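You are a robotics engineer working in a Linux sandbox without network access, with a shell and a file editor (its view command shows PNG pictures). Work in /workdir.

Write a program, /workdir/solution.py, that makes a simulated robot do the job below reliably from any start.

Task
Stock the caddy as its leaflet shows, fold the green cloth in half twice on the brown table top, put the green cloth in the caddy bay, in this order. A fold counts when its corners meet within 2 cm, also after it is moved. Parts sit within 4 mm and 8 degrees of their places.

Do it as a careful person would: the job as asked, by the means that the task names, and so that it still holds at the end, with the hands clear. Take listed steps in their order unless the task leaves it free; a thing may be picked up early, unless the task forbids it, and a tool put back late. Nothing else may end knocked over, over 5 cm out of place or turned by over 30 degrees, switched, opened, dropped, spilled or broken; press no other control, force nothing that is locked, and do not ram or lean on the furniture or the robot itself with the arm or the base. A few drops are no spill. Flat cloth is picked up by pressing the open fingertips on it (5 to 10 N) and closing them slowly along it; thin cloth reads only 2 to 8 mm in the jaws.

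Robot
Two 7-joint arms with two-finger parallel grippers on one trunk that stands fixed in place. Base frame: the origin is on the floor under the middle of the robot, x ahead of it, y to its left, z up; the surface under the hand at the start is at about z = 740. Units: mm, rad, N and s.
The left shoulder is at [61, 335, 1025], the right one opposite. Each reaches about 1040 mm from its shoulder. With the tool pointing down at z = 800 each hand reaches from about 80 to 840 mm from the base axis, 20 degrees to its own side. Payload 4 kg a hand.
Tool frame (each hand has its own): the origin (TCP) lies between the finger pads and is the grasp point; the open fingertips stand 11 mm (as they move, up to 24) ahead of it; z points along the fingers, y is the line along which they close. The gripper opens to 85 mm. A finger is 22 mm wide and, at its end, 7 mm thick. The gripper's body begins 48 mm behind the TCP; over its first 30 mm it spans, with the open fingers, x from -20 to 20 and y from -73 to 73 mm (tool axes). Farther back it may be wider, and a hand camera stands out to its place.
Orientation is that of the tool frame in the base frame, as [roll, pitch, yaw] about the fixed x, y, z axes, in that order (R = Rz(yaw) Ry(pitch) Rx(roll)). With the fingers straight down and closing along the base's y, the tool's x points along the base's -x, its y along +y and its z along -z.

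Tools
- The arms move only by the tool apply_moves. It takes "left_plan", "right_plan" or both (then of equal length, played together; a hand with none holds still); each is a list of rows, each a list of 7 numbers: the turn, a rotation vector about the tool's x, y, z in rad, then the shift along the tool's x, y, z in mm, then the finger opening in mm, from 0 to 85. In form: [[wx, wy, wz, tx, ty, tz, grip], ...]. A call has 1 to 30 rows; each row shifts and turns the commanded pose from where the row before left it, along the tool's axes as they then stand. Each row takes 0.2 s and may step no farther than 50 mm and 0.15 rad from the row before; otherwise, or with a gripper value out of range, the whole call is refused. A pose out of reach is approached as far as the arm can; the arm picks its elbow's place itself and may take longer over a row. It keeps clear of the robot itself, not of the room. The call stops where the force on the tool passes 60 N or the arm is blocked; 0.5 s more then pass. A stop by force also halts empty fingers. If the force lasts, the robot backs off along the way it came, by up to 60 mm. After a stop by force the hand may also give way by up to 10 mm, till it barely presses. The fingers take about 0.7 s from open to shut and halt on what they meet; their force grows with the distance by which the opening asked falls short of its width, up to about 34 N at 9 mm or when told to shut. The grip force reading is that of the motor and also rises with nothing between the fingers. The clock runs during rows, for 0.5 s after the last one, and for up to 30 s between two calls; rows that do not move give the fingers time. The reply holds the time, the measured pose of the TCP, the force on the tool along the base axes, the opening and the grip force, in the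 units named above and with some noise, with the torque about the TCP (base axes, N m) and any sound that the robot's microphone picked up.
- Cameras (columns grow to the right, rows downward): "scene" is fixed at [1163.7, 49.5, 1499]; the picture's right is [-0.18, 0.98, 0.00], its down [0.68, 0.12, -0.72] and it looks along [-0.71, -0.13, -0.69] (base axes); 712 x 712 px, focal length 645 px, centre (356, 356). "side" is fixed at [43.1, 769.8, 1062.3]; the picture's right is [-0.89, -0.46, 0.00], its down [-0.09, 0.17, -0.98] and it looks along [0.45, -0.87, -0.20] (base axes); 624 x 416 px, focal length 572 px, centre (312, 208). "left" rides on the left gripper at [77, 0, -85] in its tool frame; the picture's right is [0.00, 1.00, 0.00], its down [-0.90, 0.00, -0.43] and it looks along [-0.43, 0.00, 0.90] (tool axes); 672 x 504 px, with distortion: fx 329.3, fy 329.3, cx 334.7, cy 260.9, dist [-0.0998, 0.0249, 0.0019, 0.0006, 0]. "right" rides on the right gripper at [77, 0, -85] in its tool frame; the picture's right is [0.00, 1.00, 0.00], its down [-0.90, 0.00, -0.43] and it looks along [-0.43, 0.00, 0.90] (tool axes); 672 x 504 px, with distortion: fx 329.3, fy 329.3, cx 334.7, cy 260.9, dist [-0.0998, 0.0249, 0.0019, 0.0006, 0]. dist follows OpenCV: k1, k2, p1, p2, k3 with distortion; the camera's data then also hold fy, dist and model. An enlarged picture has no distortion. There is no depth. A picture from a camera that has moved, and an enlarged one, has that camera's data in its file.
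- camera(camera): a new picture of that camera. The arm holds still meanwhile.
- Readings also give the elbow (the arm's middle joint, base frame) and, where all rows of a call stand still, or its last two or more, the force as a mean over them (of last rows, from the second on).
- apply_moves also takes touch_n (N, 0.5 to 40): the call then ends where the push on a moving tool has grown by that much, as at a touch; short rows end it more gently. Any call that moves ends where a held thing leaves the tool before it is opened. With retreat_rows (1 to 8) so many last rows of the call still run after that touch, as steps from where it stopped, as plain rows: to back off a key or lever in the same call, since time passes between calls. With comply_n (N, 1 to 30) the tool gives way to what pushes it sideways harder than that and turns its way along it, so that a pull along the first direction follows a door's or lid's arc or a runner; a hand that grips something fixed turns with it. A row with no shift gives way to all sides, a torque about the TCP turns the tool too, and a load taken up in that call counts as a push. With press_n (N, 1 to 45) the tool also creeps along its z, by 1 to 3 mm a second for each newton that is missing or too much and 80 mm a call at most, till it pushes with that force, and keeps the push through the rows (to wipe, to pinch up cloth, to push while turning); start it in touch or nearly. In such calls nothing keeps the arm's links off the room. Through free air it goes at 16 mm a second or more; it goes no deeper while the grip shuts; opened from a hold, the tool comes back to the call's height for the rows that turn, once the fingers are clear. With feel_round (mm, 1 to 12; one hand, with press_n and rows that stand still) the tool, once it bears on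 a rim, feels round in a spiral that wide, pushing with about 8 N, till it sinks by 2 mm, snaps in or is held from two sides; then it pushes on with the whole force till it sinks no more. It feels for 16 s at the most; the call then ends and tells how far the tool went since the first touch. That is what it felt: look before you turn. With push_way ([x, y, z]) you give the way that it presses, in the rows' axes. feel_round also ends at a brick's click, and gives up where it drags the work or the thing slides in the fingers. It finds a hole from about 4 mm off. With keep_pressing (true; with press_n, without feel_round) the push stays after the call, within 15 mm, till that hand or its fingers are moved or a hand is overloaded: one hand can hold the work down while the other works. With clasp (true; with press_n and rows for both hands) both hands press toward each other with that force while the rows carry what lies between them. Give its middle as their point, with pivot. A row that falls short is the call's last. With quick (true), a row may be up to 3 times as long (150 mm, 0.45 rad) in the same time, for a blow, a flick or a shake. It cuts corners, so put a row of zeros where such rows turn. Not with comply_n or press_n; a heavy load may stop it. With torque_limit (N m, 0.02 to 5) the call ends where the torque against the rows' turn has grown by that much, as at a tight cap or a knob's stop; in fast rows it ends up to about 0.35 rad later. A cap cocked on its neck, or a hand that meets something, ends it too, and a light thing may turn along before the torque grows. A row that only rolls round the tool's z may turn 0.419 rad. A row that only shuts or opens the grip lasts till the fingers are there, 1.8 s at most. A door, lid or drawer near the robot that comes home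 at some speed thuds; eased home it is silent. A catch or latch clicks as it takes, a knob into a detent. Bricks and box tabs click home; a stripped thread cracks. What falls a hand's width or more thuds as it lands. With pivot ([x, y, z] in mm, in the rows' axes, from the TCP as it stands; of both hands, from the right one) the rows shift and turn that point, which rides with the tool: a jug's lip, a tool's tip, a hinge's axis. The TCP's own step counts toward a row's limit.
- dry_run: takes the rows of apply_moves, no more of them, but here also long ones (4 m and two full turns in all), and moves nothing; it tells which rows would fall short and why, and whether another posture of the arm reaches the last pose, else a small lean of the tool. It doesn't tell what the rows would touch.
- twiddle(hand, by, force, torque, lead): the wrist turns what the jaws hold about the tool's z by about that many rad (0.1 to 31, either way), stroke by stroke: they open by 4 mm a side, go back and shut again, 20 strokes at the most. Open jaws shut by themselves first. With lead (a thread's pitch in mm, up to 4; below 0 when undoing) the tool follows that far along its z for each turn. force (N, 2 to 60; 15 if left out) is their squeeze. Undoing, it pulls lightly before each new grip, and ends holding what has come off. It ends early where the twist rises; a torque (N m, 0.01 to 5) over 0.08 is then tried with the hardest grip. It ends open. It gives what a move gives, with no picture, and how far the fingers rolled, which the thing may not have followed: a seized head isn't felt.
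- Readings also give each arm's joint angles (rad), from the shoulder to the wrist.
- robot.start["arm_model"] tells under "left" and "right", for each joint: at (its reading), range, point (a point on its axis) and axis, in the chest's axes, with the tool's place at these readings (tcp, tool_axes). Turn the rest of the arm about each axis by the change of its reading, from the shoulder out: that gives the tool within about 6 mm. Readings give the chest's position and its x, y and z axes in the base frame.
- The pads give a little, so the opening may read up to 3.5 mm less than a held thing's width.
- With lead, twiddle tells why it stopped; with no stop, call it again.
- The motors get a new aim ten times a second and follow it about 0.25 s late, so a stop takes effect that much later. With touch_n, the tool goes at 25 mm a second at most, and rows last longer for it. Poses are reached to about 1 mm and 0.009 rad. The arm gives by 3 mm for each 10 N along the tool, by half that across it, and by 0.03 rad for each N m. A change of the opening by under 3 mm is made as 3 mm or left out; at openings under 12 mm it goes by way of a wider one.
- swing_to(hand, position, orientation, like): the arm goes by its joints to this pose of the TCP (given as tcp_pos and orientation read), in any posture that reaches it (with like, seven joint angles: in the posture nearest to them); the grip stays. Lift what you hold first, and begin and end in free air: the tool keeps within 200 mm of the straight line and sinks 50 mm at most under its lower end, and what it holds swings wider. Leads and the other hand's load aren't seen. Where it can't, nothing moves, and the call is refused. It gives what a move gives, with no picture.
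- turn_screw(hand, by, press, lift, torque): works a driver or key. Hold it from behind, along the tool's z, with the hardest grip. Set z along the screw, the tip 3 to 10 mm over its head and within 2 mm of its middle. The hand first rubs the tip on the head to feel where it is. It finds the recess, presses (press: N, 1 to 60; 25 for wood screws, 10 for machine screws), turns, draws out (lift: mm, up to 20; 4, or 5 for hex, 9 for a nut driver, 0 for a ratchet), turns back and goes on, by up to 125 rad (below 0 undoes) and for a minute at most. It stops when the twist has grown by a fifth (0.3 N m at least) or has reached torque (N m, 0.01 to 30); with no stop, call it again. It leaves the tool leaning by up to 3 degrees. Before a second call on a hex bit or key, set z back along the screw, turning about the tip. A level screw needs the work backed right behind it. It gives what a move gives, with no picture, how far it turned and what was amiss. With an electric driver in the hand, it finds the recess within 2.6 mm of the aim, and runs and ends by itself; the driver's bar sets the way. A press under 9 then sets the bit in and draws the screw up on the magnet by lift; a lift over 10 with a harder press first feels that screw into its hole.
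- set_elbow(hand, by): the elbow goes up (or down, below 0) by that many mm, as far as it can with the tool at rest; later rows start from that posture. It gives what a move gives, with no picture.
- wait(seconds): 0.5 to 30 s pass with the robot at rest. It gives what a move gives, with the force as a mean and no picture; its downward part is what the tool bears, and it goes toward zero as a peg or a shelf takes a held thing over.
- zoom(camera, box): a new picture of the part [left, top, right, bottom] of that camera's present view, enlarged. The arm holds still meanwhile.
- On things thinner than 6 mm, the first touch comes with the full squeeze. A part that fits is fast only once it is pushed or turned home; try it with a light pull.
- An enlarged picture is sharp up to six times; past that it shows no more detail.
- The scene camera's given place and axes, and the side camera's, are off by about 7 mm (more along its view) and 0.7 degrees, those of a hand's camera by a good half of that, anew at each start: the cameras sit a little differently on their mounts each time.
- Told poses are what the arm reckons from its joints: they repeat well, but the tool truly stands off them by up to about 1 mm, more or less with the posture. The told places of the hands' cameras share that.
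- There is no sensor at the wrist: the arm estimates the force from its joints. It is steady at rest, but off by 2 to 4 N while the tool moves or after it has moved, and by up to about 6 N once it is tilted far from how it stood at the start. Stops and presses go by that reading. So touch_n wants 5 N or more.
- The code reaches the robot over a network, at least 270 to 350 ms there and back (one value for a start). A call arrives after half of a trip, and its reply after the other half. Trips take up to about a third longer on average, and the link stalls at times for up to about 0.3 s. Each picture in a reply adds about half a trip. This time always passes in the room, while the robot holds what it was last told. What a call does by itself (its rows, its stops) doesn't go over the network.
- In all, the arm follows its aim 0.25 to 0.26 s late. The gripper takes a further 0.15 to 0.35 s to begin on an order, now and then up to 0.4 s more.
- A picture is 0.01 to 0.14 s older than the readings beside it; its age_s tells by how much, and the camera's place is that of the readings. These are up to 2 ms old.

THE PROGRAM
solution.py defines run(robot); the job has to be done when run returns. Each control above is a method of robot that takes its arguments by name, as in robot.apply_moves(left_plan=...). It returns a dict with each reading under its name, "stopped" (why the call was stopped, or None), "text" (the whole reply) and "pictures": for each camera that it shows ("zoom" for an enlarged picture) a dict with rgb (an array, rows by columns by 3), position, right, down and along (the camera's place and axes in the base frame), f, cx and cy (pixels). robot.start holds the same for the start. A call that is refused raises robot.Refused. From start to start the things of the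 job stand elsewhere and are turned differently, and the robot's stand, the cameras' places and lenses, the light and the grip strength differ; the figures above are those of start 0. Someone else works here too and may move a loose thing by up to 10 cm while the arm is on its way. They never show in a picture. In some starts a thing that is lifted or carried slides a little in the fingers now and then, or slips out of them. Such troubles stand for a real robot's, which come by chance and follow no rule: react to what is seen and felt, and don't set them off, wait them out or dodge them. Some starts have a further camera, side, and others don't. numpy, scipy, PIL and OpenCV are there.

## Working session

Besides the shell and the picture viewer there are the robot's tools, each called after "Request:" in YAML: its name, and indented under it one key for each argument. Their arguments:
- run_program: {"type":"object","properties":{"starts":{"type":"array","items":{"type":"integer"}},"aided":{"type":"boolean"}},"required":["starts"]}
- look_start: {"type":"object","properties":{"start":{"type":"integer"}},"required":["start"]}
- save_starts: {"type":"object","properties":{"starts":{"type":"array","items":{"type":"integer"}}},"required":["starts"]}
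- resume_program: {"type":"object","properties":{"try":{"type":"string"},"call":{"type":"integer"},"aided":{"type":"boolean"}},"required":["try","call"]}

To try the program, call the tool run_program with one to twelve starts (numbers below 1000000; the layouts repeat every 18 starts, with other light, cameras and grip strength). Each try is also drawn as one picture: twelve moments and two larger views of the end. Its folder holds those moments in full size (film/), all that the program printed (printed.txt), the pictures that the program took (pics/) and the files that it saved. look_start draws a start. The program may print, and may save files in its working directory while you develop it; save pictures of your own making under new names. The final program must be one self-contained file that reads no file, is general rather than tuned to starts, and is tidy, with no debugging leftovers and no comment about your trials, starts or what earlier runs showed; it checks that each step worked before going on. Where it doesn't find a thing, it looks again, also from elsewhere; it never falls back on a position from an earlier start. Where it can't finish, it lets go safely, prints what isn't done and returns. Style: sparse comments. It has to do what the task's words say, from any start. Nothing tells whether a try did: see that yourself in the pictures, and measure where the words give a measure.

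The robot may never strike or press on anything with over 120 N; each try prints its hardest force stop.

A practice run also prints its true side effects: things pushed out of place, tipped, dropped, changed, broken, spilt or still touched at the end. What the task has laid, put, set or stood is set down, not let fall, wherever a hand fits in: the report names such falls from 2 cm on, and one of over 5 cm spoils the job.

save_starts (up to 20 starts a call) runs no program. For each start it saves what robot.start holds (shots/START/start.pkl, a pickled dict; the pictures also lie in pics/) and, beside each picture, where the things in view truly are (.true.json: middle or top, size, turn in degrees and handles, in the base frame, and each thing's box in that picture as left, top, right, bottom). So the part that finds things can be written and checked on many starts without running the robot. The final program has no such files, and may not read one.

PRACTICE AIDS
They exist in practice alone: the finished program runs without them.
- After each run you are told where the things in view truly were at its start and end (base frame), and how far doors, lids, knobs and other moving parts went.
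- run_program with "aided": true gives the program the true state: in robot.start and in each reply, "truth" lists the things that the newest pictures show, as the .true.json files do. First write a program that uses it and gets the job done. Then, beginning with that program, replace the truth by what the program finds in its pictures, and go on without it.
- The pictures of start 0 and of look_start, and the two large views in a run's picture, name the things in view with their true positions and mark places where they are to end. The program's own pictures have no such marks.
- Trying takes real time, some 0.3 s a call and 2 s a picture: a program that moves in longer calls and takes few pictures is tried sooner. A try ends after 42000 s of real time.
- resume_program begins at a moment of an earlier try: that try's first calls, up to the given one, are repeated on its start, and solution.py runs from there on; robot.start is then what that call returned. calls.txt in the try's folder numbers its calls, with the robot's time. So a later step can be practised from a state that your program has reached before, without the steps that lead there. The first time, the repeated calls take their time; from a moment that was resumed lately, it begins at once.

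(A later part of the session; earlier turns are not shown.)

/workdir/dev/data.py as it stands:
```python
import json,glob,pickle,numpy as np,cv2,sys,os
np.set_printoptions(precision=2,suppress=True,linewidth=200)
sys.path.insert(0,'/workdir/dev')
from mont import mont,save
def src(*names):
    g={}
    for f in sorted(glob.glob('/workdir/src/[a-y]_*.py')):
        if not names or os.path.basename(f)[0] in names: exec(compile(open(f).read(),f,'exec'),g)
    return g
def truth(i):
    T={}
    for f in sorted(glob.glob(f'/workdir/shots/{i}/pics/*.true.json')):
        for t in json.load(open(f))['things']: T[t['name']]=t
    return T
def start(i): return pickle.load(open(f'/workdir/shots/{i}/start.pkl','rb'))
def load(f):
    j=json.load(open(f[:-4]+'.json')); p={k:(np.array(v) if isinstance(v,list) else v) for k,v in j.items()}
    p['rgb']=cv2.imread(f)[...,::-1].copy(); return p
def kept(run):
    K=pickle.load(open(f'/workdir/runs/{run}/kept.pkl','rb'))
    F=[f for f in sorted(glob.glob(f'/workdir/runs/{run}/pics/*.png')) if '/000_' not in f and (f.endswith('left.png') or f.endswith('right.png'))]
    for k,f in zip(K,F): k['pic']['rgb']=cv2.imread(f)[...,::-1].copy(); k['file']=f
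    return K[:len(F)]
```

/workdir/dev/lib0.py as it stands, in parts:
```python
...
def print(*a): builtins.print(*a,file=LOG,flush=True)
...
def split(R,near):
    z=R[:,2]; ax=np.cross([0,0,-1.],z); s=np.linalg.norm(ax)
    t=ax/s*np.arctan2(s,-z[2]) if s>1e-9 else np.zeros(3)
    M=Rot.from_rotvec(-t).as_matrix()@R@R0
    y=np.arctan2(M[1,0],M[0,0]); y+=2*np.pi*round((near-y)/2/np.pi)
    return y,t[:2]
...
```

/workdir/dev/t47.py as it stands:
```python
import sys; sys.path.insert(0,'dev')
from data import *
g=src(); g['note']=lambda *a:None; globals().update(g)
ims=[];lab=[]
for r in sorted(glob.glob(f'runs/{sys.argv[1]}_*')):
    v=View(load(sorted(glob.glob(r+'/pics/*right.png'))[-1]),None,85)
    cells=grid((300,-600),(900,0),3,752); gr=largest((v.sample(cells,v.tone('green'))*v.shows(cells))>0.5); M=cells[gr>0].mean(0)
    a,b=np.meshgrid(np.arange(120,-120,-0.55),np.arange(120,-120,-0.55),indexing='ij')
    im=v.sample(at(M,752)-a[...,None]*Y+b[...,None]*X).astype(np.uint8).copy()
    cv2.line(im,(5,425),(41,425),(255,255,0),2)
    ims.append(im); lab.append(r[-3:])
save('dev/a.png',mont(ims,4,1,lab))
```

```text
truly, at the end (base frame, mm): blue caddy middle [538.0, -224.0, 773.0], turned -89.0 degrees; filler tub middle [408.0, -166.0, 767.0], turned -136.0 degrees; roller sleeve middle [409.0, -233.0, 800.0], turned 25.0 degrees; stain bottle middle [412.0, -288.0, 779.0], turned -82.0 degrees; green cloth middle [576.0, -232.0, 754.0], its own corners [[650.0, -147.0, 749.0], [641.0, -152.0, 752.0], [649.0, -146.0, 747.0], [644.0, -147.0, 749.0]], 26% lying open; brown table top top [680.0, 325.0, 740.0], turned -90.0 degrees; caddy bay top [573.0, -223.0, 746.0], turned -89.0 degrees; white mailer right front ear middle [405.0, 560.0, 741.0], turned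 to -0.0 degrees (shut 90.0, open 0.0); white mailer right inner wall middle [490.0, 487.0, 741.0], turned to 0.0 degrees (shut 90.0, open 0.0); white mailer right wall top middle [490.0, 519.0, 741.0], turned to 0.0 degrees (shut 90.0, open 0.0); white mailer right outer wall middle [490.0, 552.0, 741.0], turned to -0.0 degrees (shut 90.0, open 0.0); white mailer front wall middle [404.0, 670.0, 741.0], turned to 0.0 degrees (shut 90.0, open 0.0); white mailer right back ear middle [574.0, 560.0, 741.0], turned to 0.0 degrees (shut 90.0, open 0.0); white mailer middle [490.0, 670.0, 741.0], turned -90.0 degrees; white mailer back wall middle [576.0, 670.0, 741.0], turned to -0.0 degrees (shut 90.0, open 0.0); white mailer right lid wing middle [661.0, 572.0, 741.0], turned to 0.0 degrees (shut 90.0, open 0.0)
truly, parts that move: white mailer right inner wall turns from 90 (shut) to 0 (open) degrees: 0 at the start, 0 to 0 on the way, 0 at the end; white mailer right wall top turns from 90 (shut) to 0 (open) degrees: 0 at the start, 0 to 0 on the way, 0 at the end; white mailer right front ear turns from 90 (shut) to 0 (open) degrees: -0 at the start, -0 to -0 on the way, -0 at the end; white mailer right outer wall turns from 90 (shut) to 0 (open) degrees: -0 at the start, -0 to -0 on the way, -0 at the end; white mailer front wall turns from 90 (shut) to 0 (open) degrees: 0 at the start, 0 to 0 on the way, 0 at the end; white mailer right back ear turns from 90 (shut) to 0 (open) degrees: 0 at the start, 0 to 0 on the way, 0 at the end; white mailer back wall turns from 90 (shut) to 0 (open) degrees: -0 at the start, -0 to -0 on the way, -0 at the end; white mailer right lid wing turns from 90 (shut) to 0 (open) degrees: 0 at the start, 0 to 0 on the way, 0 at the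 end

start 368: the program ran to its end; ended at 464 s after 206 calls; force stops 0; side effects: none; picture: runs/042_start368/film.png
truly, at the start (base frame, mm): blue caddy middle [557.0, -333.0, 773.0], turned -90.0 degrees; filler tub middle [455.0, -171.0, 761.0], turned -71.0 degrees; roller sleeve middle [569.0, -161.0, 778.0], turned -18.0 degrees; stain bottle middle [690.0, -114.0, 773.0], turned -45.0 degrees; green cloth middle [534.0, 130.0, 741.0], its own corners [[397.0, -77.0, 741.0], [700.0, -40.0, 741.0], [663.0, 323.0, 741.0], [361.0, 286.0, 741.0]], 100% lying open; brown table top top [680.0, 225.0, 740.0], turned -90.0 degrees; caddy bay top [592.0, -333.0, 746.0], turned -90.0 degrees
truly, at the end (base frame, mm): blue caddy middle [557.0, -333.0, 773.0], turned -90.0 degrees; filler tub middle [431.0, -273.0, 767.0], turned -123.0 degrees; roller sleeve middle [430.0, -339.0, 800.0], turned -36.0 degrees; stain bottle middle [429.0, -395.0, 779.0], turned 136.0 degrees; green cloth middle [607.0, -346.0, 757.0], its own corners [[677.0, -259.0, 750.0], [671.0, -265.0, 752.0], [676.0, -259.0, 747.0], [670.0, -260.0, 749.0]], 25% lying open; brown table top top [680.0, 225.0, 740.0], turned -90.0 degrees; caddy bay top [592.0, -333.0, 746.0], turned -90.0 degrees; white mailer right front ear middle [405.0, 460.0, 741.0], turned to -0.0 degrees (shut 90.0, open 0.0); white mailer front wall middle [404.0, 570.0, 741.0], turned to 0.0 degrees (shut 90.0, open 0.0); white mailer right outer wall middle [490.0, 452.0, 741.0], turned to -0.0 degrees (shut 90.0, open 0.0); white mailer right wall top middle [490.0, 419.0, 741.0], turned to 0.0 degrees (shut 90.0, open 0.0); white mailer middle [490.0, 570.0, 741.0], turned -90.0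 degrees; white mailer right inner wall middle [490.0, 387.0, 741.0], turned to 0.0 degrees (shut 90.0, open 0.0); white mailer right back ear middle [574.0, 460.0, 741.0], turned to 0.0 degrees (shut 90.0, open 0.0); white mailer left front ear middle [405.0, 680.0, 741.0], turned to -0.0 degrees (shut 90.0, open 0.0); white mailer back wall middle [576.0, 570.0, 741.0], turned to -0.0 degrees (shut 90.0, open 0.0)
truly, parts that move: white mailer right front ear turns from 90 (shut) to 0 (open) degrees: -0 at the start, -0 to -0 on the way, -0 at the end; white mailer front wall turns from 90 (shut) to 0 (open) degrees: 0 at the start, 0 to 0 on the way, 0 at the end; white mailer right outer wall turns from 90 (shut) to 0 (open) degrees: -0 at the start, -0 to -0 on the way, -0 at the end; white mailer right wall top turns from 90 (shut) to 0 (open) degrees: 0 at the start, 0 to 0 on the way, 0 at the end; white mailer right inner wall turns from 90 (shut) to 0 (open) degrees: 0 at the start, 0 to 0 on the way, 0 at the end; white mailer right back ear turns from 90 (shut) to 0 (open) degrees: 0 at the start, 0 to 0 on the way, 0 at the end; white mailer left front ear turns from 90 (shut) to 0 (open) degrees: -0 at the start, -0 to -0 on the way, -0 at the end; white mailer back wall turns from 90 (shut) to 0 (open) degrees: -0 at the start, -0 to -0 on the way, -0 at the end

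start 369: the program ran to its end; ended at 292 s after 131 calls; force stops 0; side effects: none; picture: runs/042_start369/film.png
truly, at the start (base frame, mm): blue caddy middle [604.0, -321.0, 773.0], turned -92.0 degrees; filler tub middle [782.0, -122.0, 761.0], turned 38.0 degrees; roller sleeve middle [479.0, -118.0, 778.0], turned 3.0 degrees; stain bottle middle [594.0, -117.0, 773.0], turned 131.0 degrees; green cloth middle [594.0, 123.0, 741.0], its own corners [[485.0, -100.0, 741.0], [780.0, -24.0, 741.0], [697.0, 331.0, 741.0], [402.0, 255.0, 741.0]], 100% lying open; brown table top top [730.0, 225.0, 740.0], turned -90.0 degrees; caddy bay top [639.0, -322.0, 746.0], turned -92.0 degrees; white mailer right inner wall middle [540.0, 387.0, 741.0], turned to 0.0 degrees (shut 90.0, open 0.0); white mailer right wall top middle [540.0, 419.0, 741.0], turned to 0.0 degrees (shut 90.0, open 0.0)
truly, at the end (base frame, mm): blue caddy middle [604.0, -321.0, 773.0], turned -92.0 degrees; filler tub middle [478.0, -256.0, 767.0], turned -8.0 degrees; roller sleeve middle [476.0, -322.0, 800.0], turned -29.0 degrees; stain bottle middle [474.0, -378.0, 779.0], turned -155.0 degrees; green cloth middle [657.0, -338.0, 759.0], its own corners [[718.0, -243.0, 750.0], [716.0, -252.0, 752.0], [721.0, -249.0, 747.0], [714.0, -250.0, 748.0]], 24% lying open; brown table top top [730.0, 225.0, 740.0], turned -90.0 degrees; caddy bay top [639.0, -322.0, 746.0], turned -92.0 degrees; white mailer right front ear middle [455.0, 460.0, 741.0], turned to -0.0 degrees (shut 90.0, open 0.0); white mailer front wall middle [454.0, 570.0, 741.0], turned to 0.0 degrees (shut 90.0, open 0.0); white mailer right outer wall middle [540.0, 452.0, 741.0], turned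 to -0.0 degrees (shut 90.0, open 0.0); white mailer right wall top middle [540.0, 419.0, 741.0], turned to 0.0 degrees (shut 90.0, open 0.0); white mailer middle [540.0, 570.0, 741.0], turned -90.0 degrees; white mailer right inner wall middle [540.0, 387.0, 741.0], turned to 0.0 degrees (shut 90.0, open 0.0); white mailer left front ear middle [455.0, 680.0, 741.0], turned to -0.0 degrees (shut 90.0, open 0.0); white mailer right back ear middle [624.0, 460.0, 741.0], turned to 0.0 degrees (shut 90.0, open 0.0); white mailer back wall middle [626.0, 570.0, 741.0], turned to -0.0 degrees (shut 90.0, open 0.0)
truly, parts that move: white mailer right inner wall turns from 90 (shut) to 0 (open) degrees: 0 at the start, 0 to 0 on the way, 0 at the end; white mailer right wall top turns from 90 (shut) to 0 (open) degrees: 0 at the start, 0 to 0 on the way, 0 at the end; white mailer right front ear turns from 90 (shut) to 0 (open) degrees: -0 at the start, -0 to -0 on the way, -0 at the end; white mailer front wall turns from 90 (shut) to 0 (open) degrees: 0 at the start, 0 to 0 on the way, 0 at the end; white mailer right outer wall turns from 90 (shut) to 0 (open) degrees: -0 at the start, -0 to -0 on the way, -0 at the end; white mailer left front ear turns from 90 (shut) to 0 (open) degrees: -0 at the start, -0 to -0 on the way, -0 at the end; white mailer right back ear turns from 90 (shut) to 0 (open) degrees: 0 at the start, 0 to 0 on the way, 0 at the end; white mailer back wall turns from 90 (shut) to 0 (open) degrees: -0 at the start, -0 to -0 on the way, -0 at the end

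start 370: the program ran to its end; ended at 523 s after 228 calls; force stops 0; side effects: none; picture: runs/042_start370/film.png
truly, at the start (base frame, mm): blue caddy middle [553.0, -318.0, 773.0], turned -89.0 degrees; filler tub middle [372.0, -129.0, 761.0], turned 5.0 degrees; roller sleeve middle [582.0, -113.0, 778.0], turned -75.0 degrees; stain bottle middle [433.0, -138.0, 773.0], turned -106.0 degrees; green cloth middle [544.0, 156.0, 741.0], its own corners [[371.0, -24.0, 741.0], [676.0, -41.0, 741.0], [705.0, 323.0, 741.0], [400.0, 340.0, 741.0]], 100% lying open; brown table top top [680.0, 225.0, 740.0], turned -90.0 degrees; caddy bay top [588.0, -318.0, 746.0], turned -89.0 degrees; white mailer right inner wall middle [490.0, 387.0, 741.0], turned to 0.0 degrees (shut 90.0, open 0.0)
truly, at the end (base frame, mm): blue caddy middle [553.0, -318.0, 773.0], turned -89.0 degrees; filler tub middle [424.0, -262.0, 767.0], turned -47.0 degrees; roller sleeve middle [425.0, -329.0, 800.0], turned -106.0 degrees; stain bottle middle [426.0, -384.0, 779.0], turned 136.0 degrees; green cloth middle [598.0, -327.0, 755.0], its own corners [[671.0, -241.0, 750.0], [663.0, -249.0, 752.0], [669.0, -240.0, 747.0], [664.0, -242.0, 749.0]], 25% lying open; brown table top top [680.0, 225.0, 740.0], turned -90.0 degrees; caddy bay top [588.0, -318.0, 746.0], turned -89.0 degrees; white mailer right front ear middle [405.0, 460.0, 741.0], turned to -0.0 degrees (shut 90.0, open 0.0); white mailer front wall middle [404.0, 570.0, 741.0], turned to 0.0 degrees (shut 90.0, open 0.0); white mailer right outer wall middle [490.0, 452.0, 741.0], turned to -0.0 degrees (shut 90.0, open 0.0); white mailer right wall top middle [490.0, 419.0, 741.0],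 turned to 0.0 degrees (shut 90.0, open 0.0); white mailer middle [490.0, 570.0, 741.0], turned -90.0 degrees; white mailer right inner wall middle [490.0, 387.0, 741.0], turned to 0.0 degrees (shut 90.0, open 0.0); white mailer right back ear middle [574.0, 460.0, 741.0], turned to 0.0 degrees (shut 90.0, open 0.0); white mailer left front ear middle [405.0, 680.0, 741.0], turned to -0.0 degrees (shut 90.0, open 0.0); white mailer back wall middle [576.0, 570.0, 741.0], turned to -0.0 degrees (shut 90.0, open 0.0)
truly, parts that move: white mailer right inner wall turns from 90 (shut) to 0 (open) degrees: 0 at the start, 0 to 0 on the way, 0 at the end; white mailer right front ear turns from 90 (shut) to 0 (open) degrees: -0 at the start, -0 to -0 on the way, -0 at the end; white mailer front wall turns from 90 (shut) to 0 (open) degrees: 0 at the start, 0 to 0 on the way, 0 at the end; white mailer right outer wall turns from 90 (shut) to 0 (open) degrees: -0 at the start, -0 to -0 on the way, -0 at the end; white mailer right wall top turns from 90 (shut) to 0 (open) degrees: 0 at the start, 0 to 0 on the way, 0 at the end; white mailer right back ear turns from 90 (shut) to 0 (open) degrees: 0 at the start, 0 to 0 on the way, 0 at the end; white mailer left front ear turns from 90 (shut) to 0 (open) degrees: -0 at the start, -0 to -0 on the way, -0 at the end; white mailer back wall turns from 90 (shut) to 0 (open) degrees: -0 at the start, -0 to -0 on the way, -0 at the end

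start 371: the program ran to its end; ended at 298 s after 131 calls; force stops 0; side effects: none; picture: runs/042_start371/film.png
truly, at the start (base frame, mm): blue caddy middle [550.0, -361.0, 773.0], turned -89.0 degrees; filler tub middle [467.0, -206.0, 761.0], turned -88.0 degrees; roller sleeve middle [606.0, -198.0, 778.0], turned -101.0 degrees; stain bottle middle [399.0, -214.0, 773.0], turned 140.0 degrees; green cloth middle [550.0, 95.0, 741.0], its own corners [[423.0, -119.0, 741.0], [724.0, -67.0, 741.0], [670.0, 294.0, 741.0], [369.0, 242.0, 741.0]], 100% lying open; brown table top top [680.0, 175.0, 740.0], turned -90.0 degrees; caddy bay top [585.0, -360.0, 746.0], turned -89.0 degrees; white mailer right inner wall middle [490.0, 337.0, 741.0], turned to 0.0 degrees (shut 90.0, open 0.0); white mailer right wall top middle [490.0, 369.0, 741.0], turned to 0.0 degrees (shut 90.0, open 0.0); white mailer right outer wall middle [490.0, 402.0, 741.0], turned to -0.0 degrees (shut 90.0, open 0.0); white mailer right front ear middle [405.0, 410.0, 741.0], turned to -0.0 degrees (shut 90.0, open 0.0)
truly, at the end (base frame, mm): blue caddy middle [550.0, -361.0, 773.0], turned -89.0 degrees; filler tub middle [421.0, -304.0, 767.0], turned -155.0 degrees; roller sleeve middle [422.0, -370.0, 800.0], turned -114.0 degrees; stain bottle middle [424.0, -427.0, 779.0], turned 171.0 degrees; green cloth middle [598.0, -368.0, 757.0], its own corners [[659.0, -276.0, 750.0], [653.0, -285.0, 752.0], [656.0, -275.0, 747.0], [654.0, -277.0, 749.0]], 23% lying open; brown table top top [680.0, 175.0, 740.0], turned -90.0 degrees; caddy bay top [585.0, -360.0, 746.0], turned -89.0 degrees; white mailer front wall middle [404.0, 520.0, 741.0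], turned to 0.0 degrees (shut 90.0, open 0.0); white mailer right front ear middle [405.0, 410.0, 741.0], turned to -0.0 degrees (shut 90.0, open 0.0); white mailer middle [490.0, 520.0, 741.0], turned -90.0 degrees; white mailer right outer wall middle [490.0, 402.0, 741.0], turned to -0.0 degrees (shut 90.0, open 0.0); white mailer left front ear middle [405.0, 630.0, 741.0], turned to -0.0 degrees (shut 90.0, open 0.0); white mailer right wall top middle [490.0, 369.0, 741.0], turned to 0.0 degrees (shut 90.0, open 0.0); white mailer right inner wall middle [490.0, 337.0, 741.0], turned to 0.0 degrees (shut 90.0, open 0.0); white mailer left outer wall middle [490.0, 638.0, 741.0], turned to -0.0 degrees (shut 90.0, open 0.0); white mailer back wall middle [576.0, 520.0, 741.0], turned to -0.0 degrees (shut 90.0, open 0.0)
truly, parts that move: white mailer right inner wall turns from 90 (shut) to 0 (open) degrees: 0 at the start, 0 to 0 on the way, 0 at the end; white mailer right wall top turns from 90 (shut) to 0 (open) degrees: 0 at the start, 0 to 0 on the way, 0 at the end; white mailer right outer wall turns from 90 (shut) to 0 (open) degrees: -0 at the start, -0 to -0 on the way, -0 at the end; white mailer right front ear turns from 90 (shut) to 0 (open) degrees: -0 at the start, -0 to -0 on the way, -0 at the end; white mailer front wall turns from 90 (shut) to 0 (open) degrees: 0 at the start, 0 to 0 on the way, 0 at the end; white mailer left front ear turns from 90 (shut) to 0 (open) degrees: -0 at the start, -0 to -0 on the way, -0 at the end; white mailer left outer wall turns from 90 (shut) to 0 (open) degrees: -0 at the start, -0 to -0 on the way, -0 at the end; white mailer back wall turns from 90 (shut) to 0 (open) degrees: -0 at the start, -0 to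 -0 on the way, -0 at the end

start 372: the program ran to its end; ended at 299 s after 131 calls; force stops 0; side effects: none; picture: runs/042_start372/film.png
truly, at the start (base frame, mm): blue caddy middle [587.0, -319.0, 773.0], turned -94.0 degrees; filler tub middle [425.0, -130.0, 761.0], turned 13.0 degrees; roller sleeve middle [685.0, -116.0, 778.0], turned 152.0 degrees; stain bottle middle [605.0, -159.0, 773.0], turned -123.0 degrees; green cloth middle [539.0, 150.0, 741.0], its own corners [[426.0, -71.0, 741.0], [722.0, 0.0, 741.0], [646.0, 356.0, 741.0], [349.0, 286.0, 741.0]], 100% lying open; brown table top top [680.0, 225.0, 740.0], turned -90.0 degrees; caddy bay top [622.0, -321.0, 746.0], turned -94.0 degrees; white mailer right inner wall middle [490.0, 387.0, 741.0], turned to 0.0 degrees (shut 90.0, open 0.0)
truly, at the end (base frame, mm): blue caddy middle [587.0, -319.0, 773.0], turned -94.0 degrees; filler tub middle [463.0, -251.0, 767.0], turned -44.0 degrees; roller sleeve middle [459.0, -316.0, 800.0], turned 134.0 degrees; stain bottle middle [456.0, -373.0, 779.0], turned -51.0 degrees; green cloth middle [635.0, -333.0, 757.0], its own corners [[706.0, -249.0, 750.0], [700.0, -257.0, 752.0], [704.0, -251.0, 747.0], [700.0, -252.0, 749.0]], 23% lying open; brown table top top [680.0, 225.0, 740.0], turned -90.0 degrees; caddy bay top [622.0, -321.0, 746.0], turned -94.0 degrees; white mailer right front ear middle [405.0, 460.0, 741.0], turned to -0.0 degrees (shut 90.0, open 0.0); white mailer front wall middle [404.0, 570.0, 741.0], turned to 0.0 degrees (shut 90.0, open 0.0); white mailer right outer wall middle [490.0, 452.0, 741.0], turned to -0.0 degrees (shut 90.0, open 0.0); white mailer right wall top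 middle [490.0, 419.0, 741.0], turned to 0.0 degrees (shut 90.0, open 0.0); white mailer middle [490.0, 570.0, 741.0], turned -90.0 degrees; white mailer right inner wall middle [490.0, 387.0, 741.0], turned to 0.0 degrees (shut 90.0, open 0.0); white mailer right back ear middle [574.0, 460.0, 741.0], turned to 0.0 degrees (shut 90.0, open 0.0); white mailer back wall middle [576.0, 570.0, 741.0], turned to -0.0 degrees (shut 90.0, open 0.0); white mailer right lid wing middle [661.0, 472.0, 741.0], turned to 0.0 degrees (shut 90.0, open 0.0)
truly, parts that move: white mailer right inner wall turns from 90 (shut) to 0 (open) degrees: 0 at the start, 0 to 0 on the way, 0 at the end; white mailer right front ear turns from 90 (shut) to 0 (open) degrees: -0 at the start, -0 to -0 on the way, -0 at the end; white mailer front wall turns from 90 (shut) to 0 (open) degrees: 0 at the start, 0 to 0 on the way, 0 at the end; white mailer right outer wall turns from 90 (shut) to 0 (open) degrees: -0 at the start, -0 to -0 on the way, -0 at the end; white mailer right wall top turns from 90 (shut) to 0 (open) degrees: 0 at the start, 0 to 0 on the way, 0 at the end; white mailer right back ear turns from 90 (shut) to 0 (open) degrees: 0 at the start, 0 to 0 on the way, 0 at the end; white mailer back wall turns from 90 (shut) to 0 (open) degrees: -0 at the start, -0 to -0 on the way, -0 at the end; white mailer right lid wing turns from 90 (shut) to 0 (open) degrees: 0 at the start, 0 to 0 on the way, 0 at the end

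start 373: the program ran to its end; ended at 338 s after 157 calls; force stops 0; side effects: none; picture: runs/042_start373/film.png
truly, at the start (base frame, mm): blue caddy middle [600.0, -366.0, 773.0], turned -93.0 degrees; filler tub middle [566.0, -213.0, 761.0], turned -97.0 degrees; roller sleeve middle [642.0, -174.0, 778.0], turned 138.0 degrees; stain bottle middle [476.0, -198.0, 773.0], turned 135.0 degrees; green cloth middle [586.0, 109.0, 741.0], its own corners [[454.0, -101.0, 741.0], [756.0, -57.0, 741.0], [711.0, 305.0, 741.0], [409.0, 261.0, 741.0]], 100% lying open; brown table top top [730.0, 175.0, 740.0], turned -90.0 degrees; caddy bay top [635.0, -368.0, 746.0], turned -93.0 degrees
truly, at the end (base frame, mm): blue caddy middle [600.0, -366.0, 773.0], turned -93.0 degrees; filler tub middle [476.0, -299.0, 767.0], turned 163.0 degrees; roller sleeve middle [473.0, -365.0, 800.0], turned 117.0 degrees; stain bottle middle [470.0, -422.0, 779.0], turned -105.0 degrees; green cloth middle [645.0, -377.0, 754.0], its own corners [[722.0, -293.0, 750.0], [716.0, -301.0, 752.0], [721.0, -296.0, 747.0], [715.0, -297.0, 749.0]], 26% lying open; brown table top top [730.0, 175.0, 740.0], turned -90.0 degrees; caddy bay top [635.0, -368.0, 746.0], turned -93.0 degrees; white mailer front wall middle [454.0, 520.0, 741.0], turned to 0.0 degrees (shut 90.0, open 0.0); white mailer right front ear middle [455.0, 410.0, 741.0], turned to -0.0 degrees (shut 90.0, open 0.0); white mailer middle [540.0, 520.0, 741.0], turned -90.0 degrees; white mailer left front ear middle [455.0, 630.0, 741.0], turned to -0.0 degrees (shut 90.0, open 0.0); white mailer right outer wall middle [540.0, 402.0, 741.0], turned to -0.0 degrees (shut 90.0, open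 0.0); white mailer right wall top middle [540.0, 369.0, 741.0], turned to 0.0 degrees (shut 90.0, open 0.0); white mailer right inner wall middle [540.0, 337.0, 741.0], turned to 0.0 degrees (shut 90.0, open 0.0); white mailer left outer wall middle [540.0, 638.0, 741.0], turned to -0.0 degrees (shut 90.0, open 0.0); white mailer back wall middle [626.0, 520.0, 741.0], turned to -0.0 degrees (shut 90.0, open 0.0)
truly, parts that move: white mailer front wall turns from 90 (shut) to 0 (open) degrees: 0 at the start, 0 to 0 on the way, 0 at the end; white mailer right front ear turns from 90 (shut) to 0 (open) degrees: -0 at the start, -0 to -0 on the way, -0 at the end; white mailer left front ear turns from 90 (shut) to 0 (open) degrees: -0 at the start, -0 to -0 on the way, -0 at the end; white mailer right outer wall turns from 90 (shut) to 0 (open) degrees: -0 at the start, -0 to -0 on the way, -0 at the end; white mailer right wall top turns from 90 (shut) to 0 (open) degrees: 0 at the start, 0 to 0 on the way, 0 at the end; white mailer right inner wall turns from 90 (shut) to 0 (open) degrees: 0 at the start, 0 to 0 on the way, 0 at the end; white mailer left outer wall turns from 90 (shut) to 0 (open) degrees: -0 at the start, -0 to -0 on the way, -0 at the end; white mailer back wall turns from 90 (shut) to 0 (open) degrees: -0 at the start, -0 to -0 on the way, -0 at the end

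start 374: the program ran to its end; ended at 314 s after 131 calls; force stops 0; side effects: none; picture: runs/042_start374/film.png
truly, at the start (base frame, mm): blue caddy middle [668.0, -266.0, 773.0], turned -90.0 degrees; filler tub middle [498.0, -110.0, 761.0], turned -163.0 degrees; roller sleeve middle [829.0, -107.0, 778.0], turned -6.0 degrees; stain bottle middle [622.0, -122.0, 773.0], turned 12.0 degrees; green cloth middle [609.0, 202.0, 741.0], its own corners [[465.0, -1.0, 741.0], [769.0, 26.0, 741.0], [745.0, 390.0, 741.0], [441.0, 363.0, 741.0]], 100% lying open; brown table top top [780.0, 275.0, 740.0], turned -90.0 degrees; caddy bay top [703.0, -266.0, 746.0], turned -90.0 degrees
truly, at the end (base frame, mm): blue caddy middle [668.0, -266.0, 773.0], turned -90.0 degrees; filler tub middle [541.0, -206.0, 767.0], turned 114.0 degrees; roller sleeve middle [540.0, -272.0, 800.0], turned -21.0 degrees; stain bottle middle [540.0, -328.0, 779.0], turned 27.0 degrees; green cloth middle [722.0, -281.0, 758.0], its own corners [[783.0, -188.0, 750.0], [776.0, -195.0, 752.0], [783.0, -193.0, 747.0], [777.0, -194.0, 749.0]], 23% lying open; brown table top top [780.0, 275.0, 740.0], turned -90.0 degrees; caddy bay top [703.0, -266.0, 746.0], turned -90.0 degrees; white mailer right front ear middle [505.0, 510.0, 741.0], turned to -0.0 degrees (shut 90.0, open 0.0); white mailer front wall middle [504.0, 620.0, 741.0], turned to 0.0 degrees (shut 90.0, open 0.0); white mailer right wall top middle [590.0, 469.0, 741.0], turned to 0.0 degrees (shut 90.0, open 0.0); white mailer right outer wall middle [590.0, 502.0, 741.0], turned to -0.0 degrees (shut 90.0, open 0.0); white mailer right inner wall middle [590.0, 437.0, 741.0], turned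 to 0.0 degrees (shut 90.0, open 0.0); white mailer middle [590.0, 620.0, 741.0], turned -90.0 degrees; white mailer right back ear middle [675.0, 510.0, 741.0], turned to 0.0 degrees (shut 90.0, open 0.0); white mailer back wall middle [676.0, 620.0, 741.0], turned to -0.0 degrees (shut 90.0, open 0.0)
truly, parts that move: white mailer right front ear turns from 90 (shut) to 0 (open) degrees: -0 at the start, -0 to -0 on the way, -0 at the end; white mailer front wall turns from 90 (shut) to 0 (open) degrees: 0 at the start, 0 to 0 on the way, 0 at the end; white mailer right wall top turns from 90 (shut) to 0 (open) degrees: 0 at the start, 0 to 0 on the way, 0 at the end; white mailer right outer wall turns from 90 (shut) to 0 (open) degrees: -0 at the start, -0 to -0 on the way, -0 at the end; white mailer right inner wall turns from 90 (shut) to 0 (open) degrees: 0 at the start, 0 to 0 on the way, 0 at the end; white mailer right back ear turns from 90 (shut) to 0 (open) degrees: 0 at the start, 0 to 0 on the way, 0 at the end; white mailer back wall turns from 90 (shut) to 0 (open) degrees: -0 at the start, -0 to -0 on the way, -0 at the end; white mailer left outer wall turns from 90 (shut) to 0 (open) degrees: -0 at the start, -0 to -0 on the way, -0 at the end

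start 375: the program ran to its end; ended at 328 s after 132 calls; force stops 0; side effects: none; picture: runs/042_start375/film.png
truly, at the start (base frame, mm): blue caddy middle [571.0, -253.0, 773.0], turned 90.0 degrees; filler tub middle [468.0, -81.0, 761.0], turned -104.0 degrees; roller sleeve middle [541.0, -69.0, 778.0], turned 39.0 degrees; stain bottle middle [703.0, -9.0, 774.0], turned -43.0 degrees; green cloth middle [593.0, 180.0, 741.0], its own corners [[430.0, -8.0, 741.0], [734.0, -10.0, 741.0], [745.0, 354.0, 741.0], [442.0, 357.0, 741.0]], 100% lying open; brown table top top [680.0, 275.0, 740.0], turned -90.0 degrees; caddy bay top [536.0, -253.0, 746.0], turned 90.0 degrees; white mailer right inner wall middle [490.0, 437.0, 741.0], turned to 0.0 degrees (shut 90.0, open 0.0); white mailer right wall top middle [490.0, 469.0, 741.0], turned to 0.0 degrees (shut 90.0, open 0.0); white mailer right outer wall middle [490.0, 502.0, 741.0], turned to -0.0 degrees (shut 90.0, open 0.0); white mailer right back ear middle [574.0, 510.0, 741.0], turned to 0.0 degrees (shut 90.0, open 0.0); white mailer right front ear middle [405.0, 510.0, 741.0], turned to -0.0 degrees (shut 90.0, open 0.0)
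truly, at the end (base frame, mm): blue caddy middle [571.0, -251.0, 773.0], turned 89.0 degrees; filler tub middle [697.0, -315.0, 767.0], turned 0.0 degrees; roller sleeve middle [698.0, -249.0, 800.0], turned 164.0 degrees; stain bottle middle [701.0, -193.0, 779.0], turned -157.0 degrees; green cloth middle [550.0, -263.0, 757.0], its own corners [[620.0, -177.0, 750.0], [612.0, -181.0, 752.0], [617.0, -175.0, 747.0], [611.0, -176.0, 749.0]], 25% lying open; brown table top top [680.0, 275.0, 740.0], turned -90.0 degrees; caddy bay top [536.0, -250.0, 746.0], turned 89.0 degrees; white mailer right front ear middle [405.0, 510.0, 741.0], turned to -0.0 degrees (shut 90.0, open 0.0); white mailer right wall top middle [490.0, 469.0, 741.0], turned to 0.0 degrees (shut 90.0, open 0.0); white mailer right outer wall middle [490.0, 502.0, 741.0], turned to -0.0 degrees (shut 90.0, open 0.0); white mailer right inner wall middle [490.0, 437.0, 741.0], turned to 0.0 degrees (shut 90.0, open 0.0); white mailer front wall middle [404.0, 620.0, 741.0], turned to 0.0 degrees (shut 90.0, open 0.0); white mailer middle [490.0, 620.0, 741.0], turned -90.0 degrees; white mailer right back ear middle [574.0, 510.0, 741.0], turned to 0.0 degrees (shut 90.0, open 0.0); white mailer back wall middle [576.0, 620.0, 741.0], turned to -0.0 degrees (shut 90.0, open 0.0); white mailer left front ear middle [405.0, 730.0, 741.0], turned to -0.0 degrees (shut 90.0, open 0.0)
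truly, parts that move: white mailer right inner wall turns from 90 (shut) to 0 (open) degrees: 0 at the start, 0 to 0 on the way, 0 at the end; white mailer right wall top turns from 90 (shut) to 0 (open) degrees: 0 at the start, 0 to 0 on the way, 0 at the end; white mailer right outer wall turns from 90 (shut) to 0 (open) degrees: -0 at the start, -0 to -0 on the way, -0 at the end; white mailer right back ear turns from 90 (shut) to 0 (open) degrees: 0 at the start, 0 to 0 on the way, 0 at the end; white mailer right front ear turns from 90 (shut) to 0 (open) degrees: -0 at the start, -0 to -0 on the way, -0 at the end; white mailer front wall turns from 90 (shut) to 0 (open) degrees: 0 at the start, 0 to 0 on the way, 0 at the end; white mailer back wall turns from 90 (shut) to 0 (open) degrees: -0 at the start, -0 to -0 on the way, -0 at the end; white mailer left front ear turns from 90 (shut) to 0 (open) degrees: -0 at the start, -0 to -0 on the way, -0 at the end
```

```bash
cd /workdir; cat runs/042_*/printed.txt; cat > dev/chk.py <<'E'
import numpy as np,sys,itertools
for line in open(sys.argv[1]):
    v=list(map(float,line.split())); n=int(v[0]); cx,cy,turn=v[1:4]; P=np.array(v[4:13]).reshape(3,3); C=np.array(v[13:25]).reshape(4,3)
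    a=np.radians(turn+90); R=np.array([[np.cos(a),-np.sin(a)],[np.sin(a),np.cos(a)]])
    own=(P[:,:2]-[cx,cy])@R; off=np.linalg.norm(own-[[-127.6,60.1],[-127.3,-6],[-127.6,-62]],axis=1)
    print(n,'seat',off.round(1),'z',P[:,2]-[767,800,779],'corners',round(max(np.linalg.norm(p-q) for p,q in itertools.combinations(C,2)),1))
E
cat > dev/r042.txt <<'E'
364 513 -364 -91 387 -302 767 386 -367 800 385 -425 779 629 -287 750 620 -294 752 632 -292 747 624 -292 749
365 612 -221 -94 489 -153 767 484 -219 800 481 -275 779 734 -153 749 727 -158 752 734 -149 747 728 -149 749
366 521 -358 -84 388 -314 767 396 -378 800 402 -435 779 628 -267 750 623 -274 752 630 -270 747 623 -271 748
367 538 -224 -89 408 -166 767 409 -233 800 412 -288 779 650 -147 749 641 -152 752 649 -146 747 644 -147 749
368 557 -333 -90 431 -273 767 430 -339 800 429 -395 779 677 -259 750 671 -265 752 676 -259 747 670 -260 749
369 604 -321 -92 478 -256 767 476 -322 800 474 -378 779 718 -243 750 716 -252 752 721 -249 747 714 -250 748
370 553 -318 -89 424 -262 767 425 -329 800 426 -384 779 671 -241 750 663 -249 752 669 -240 747 664 -242 749
371 550 -361 -89 421 -304 767 422 -370 800 424 -427 779 659 -276 750 653 -285 752 656 -275 747 654 -277 749
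372 587 -319 -94 463 -251 767 459 -316 800 456 -373 779 706 -249 750 700 -257 752 704 -251 747 700 -252 749
373 600 -366 -93 476 -299 767 473 -365 800 470 -422 779 722 -293 750 716 -301 752 721 -296 747 715 -297 749
374 668 -266 -90 541 -206 767 540 -272 800 540 -328 779 783 -188 750 776 -195 752 783 -193 747 777 -194 749
375 571 -251 89 697 -315 767 698 -249 800 701 -193 779 620 -177 750 612 -181 752 617 -175 747 611 -176 749
E
python3 dev/chk.py dev/r042.txt; python3 dev/t47.py 042
```

```text
364 seat [0.6 0.9 1.4] z [0. 0. 0.] corners 13.2
365 seat [0.9 1.1 1.2] z [0. 0. 0.] corners 12.4
366 seat [2.4 1.2 2.5] z [0. 0. 0.] corners 9.5
367 seat [1.4 2.  0.5] z [0. 0. 0.] corners 11.2
368 seat [1.6 0.3 0.4] z [0. 0. 0.] corners 9.3
369 seat [0.8 0.8 0.6] z [0. 0. 0.] corners 9.4
370 seat [1.9 2.9 1.9] z [0. 0. 0.] corners 11.9
371 seat [0.9 1.1 1.9] z [0. 0. 0.] corners 11.6
372 seat [1.2 0.6 1.2] z [0. 0. 0.] corners 10.2
373 seat [0.4 0.5 1. ] z [0. 0. 0.] corners 10.2
374 seat [0.6 0.7 0.4] z [0. 0. 0.] corners 10.1
375 seat [1.8 1.8 2.2] z [0. 0. 0.] corners 9.3
```

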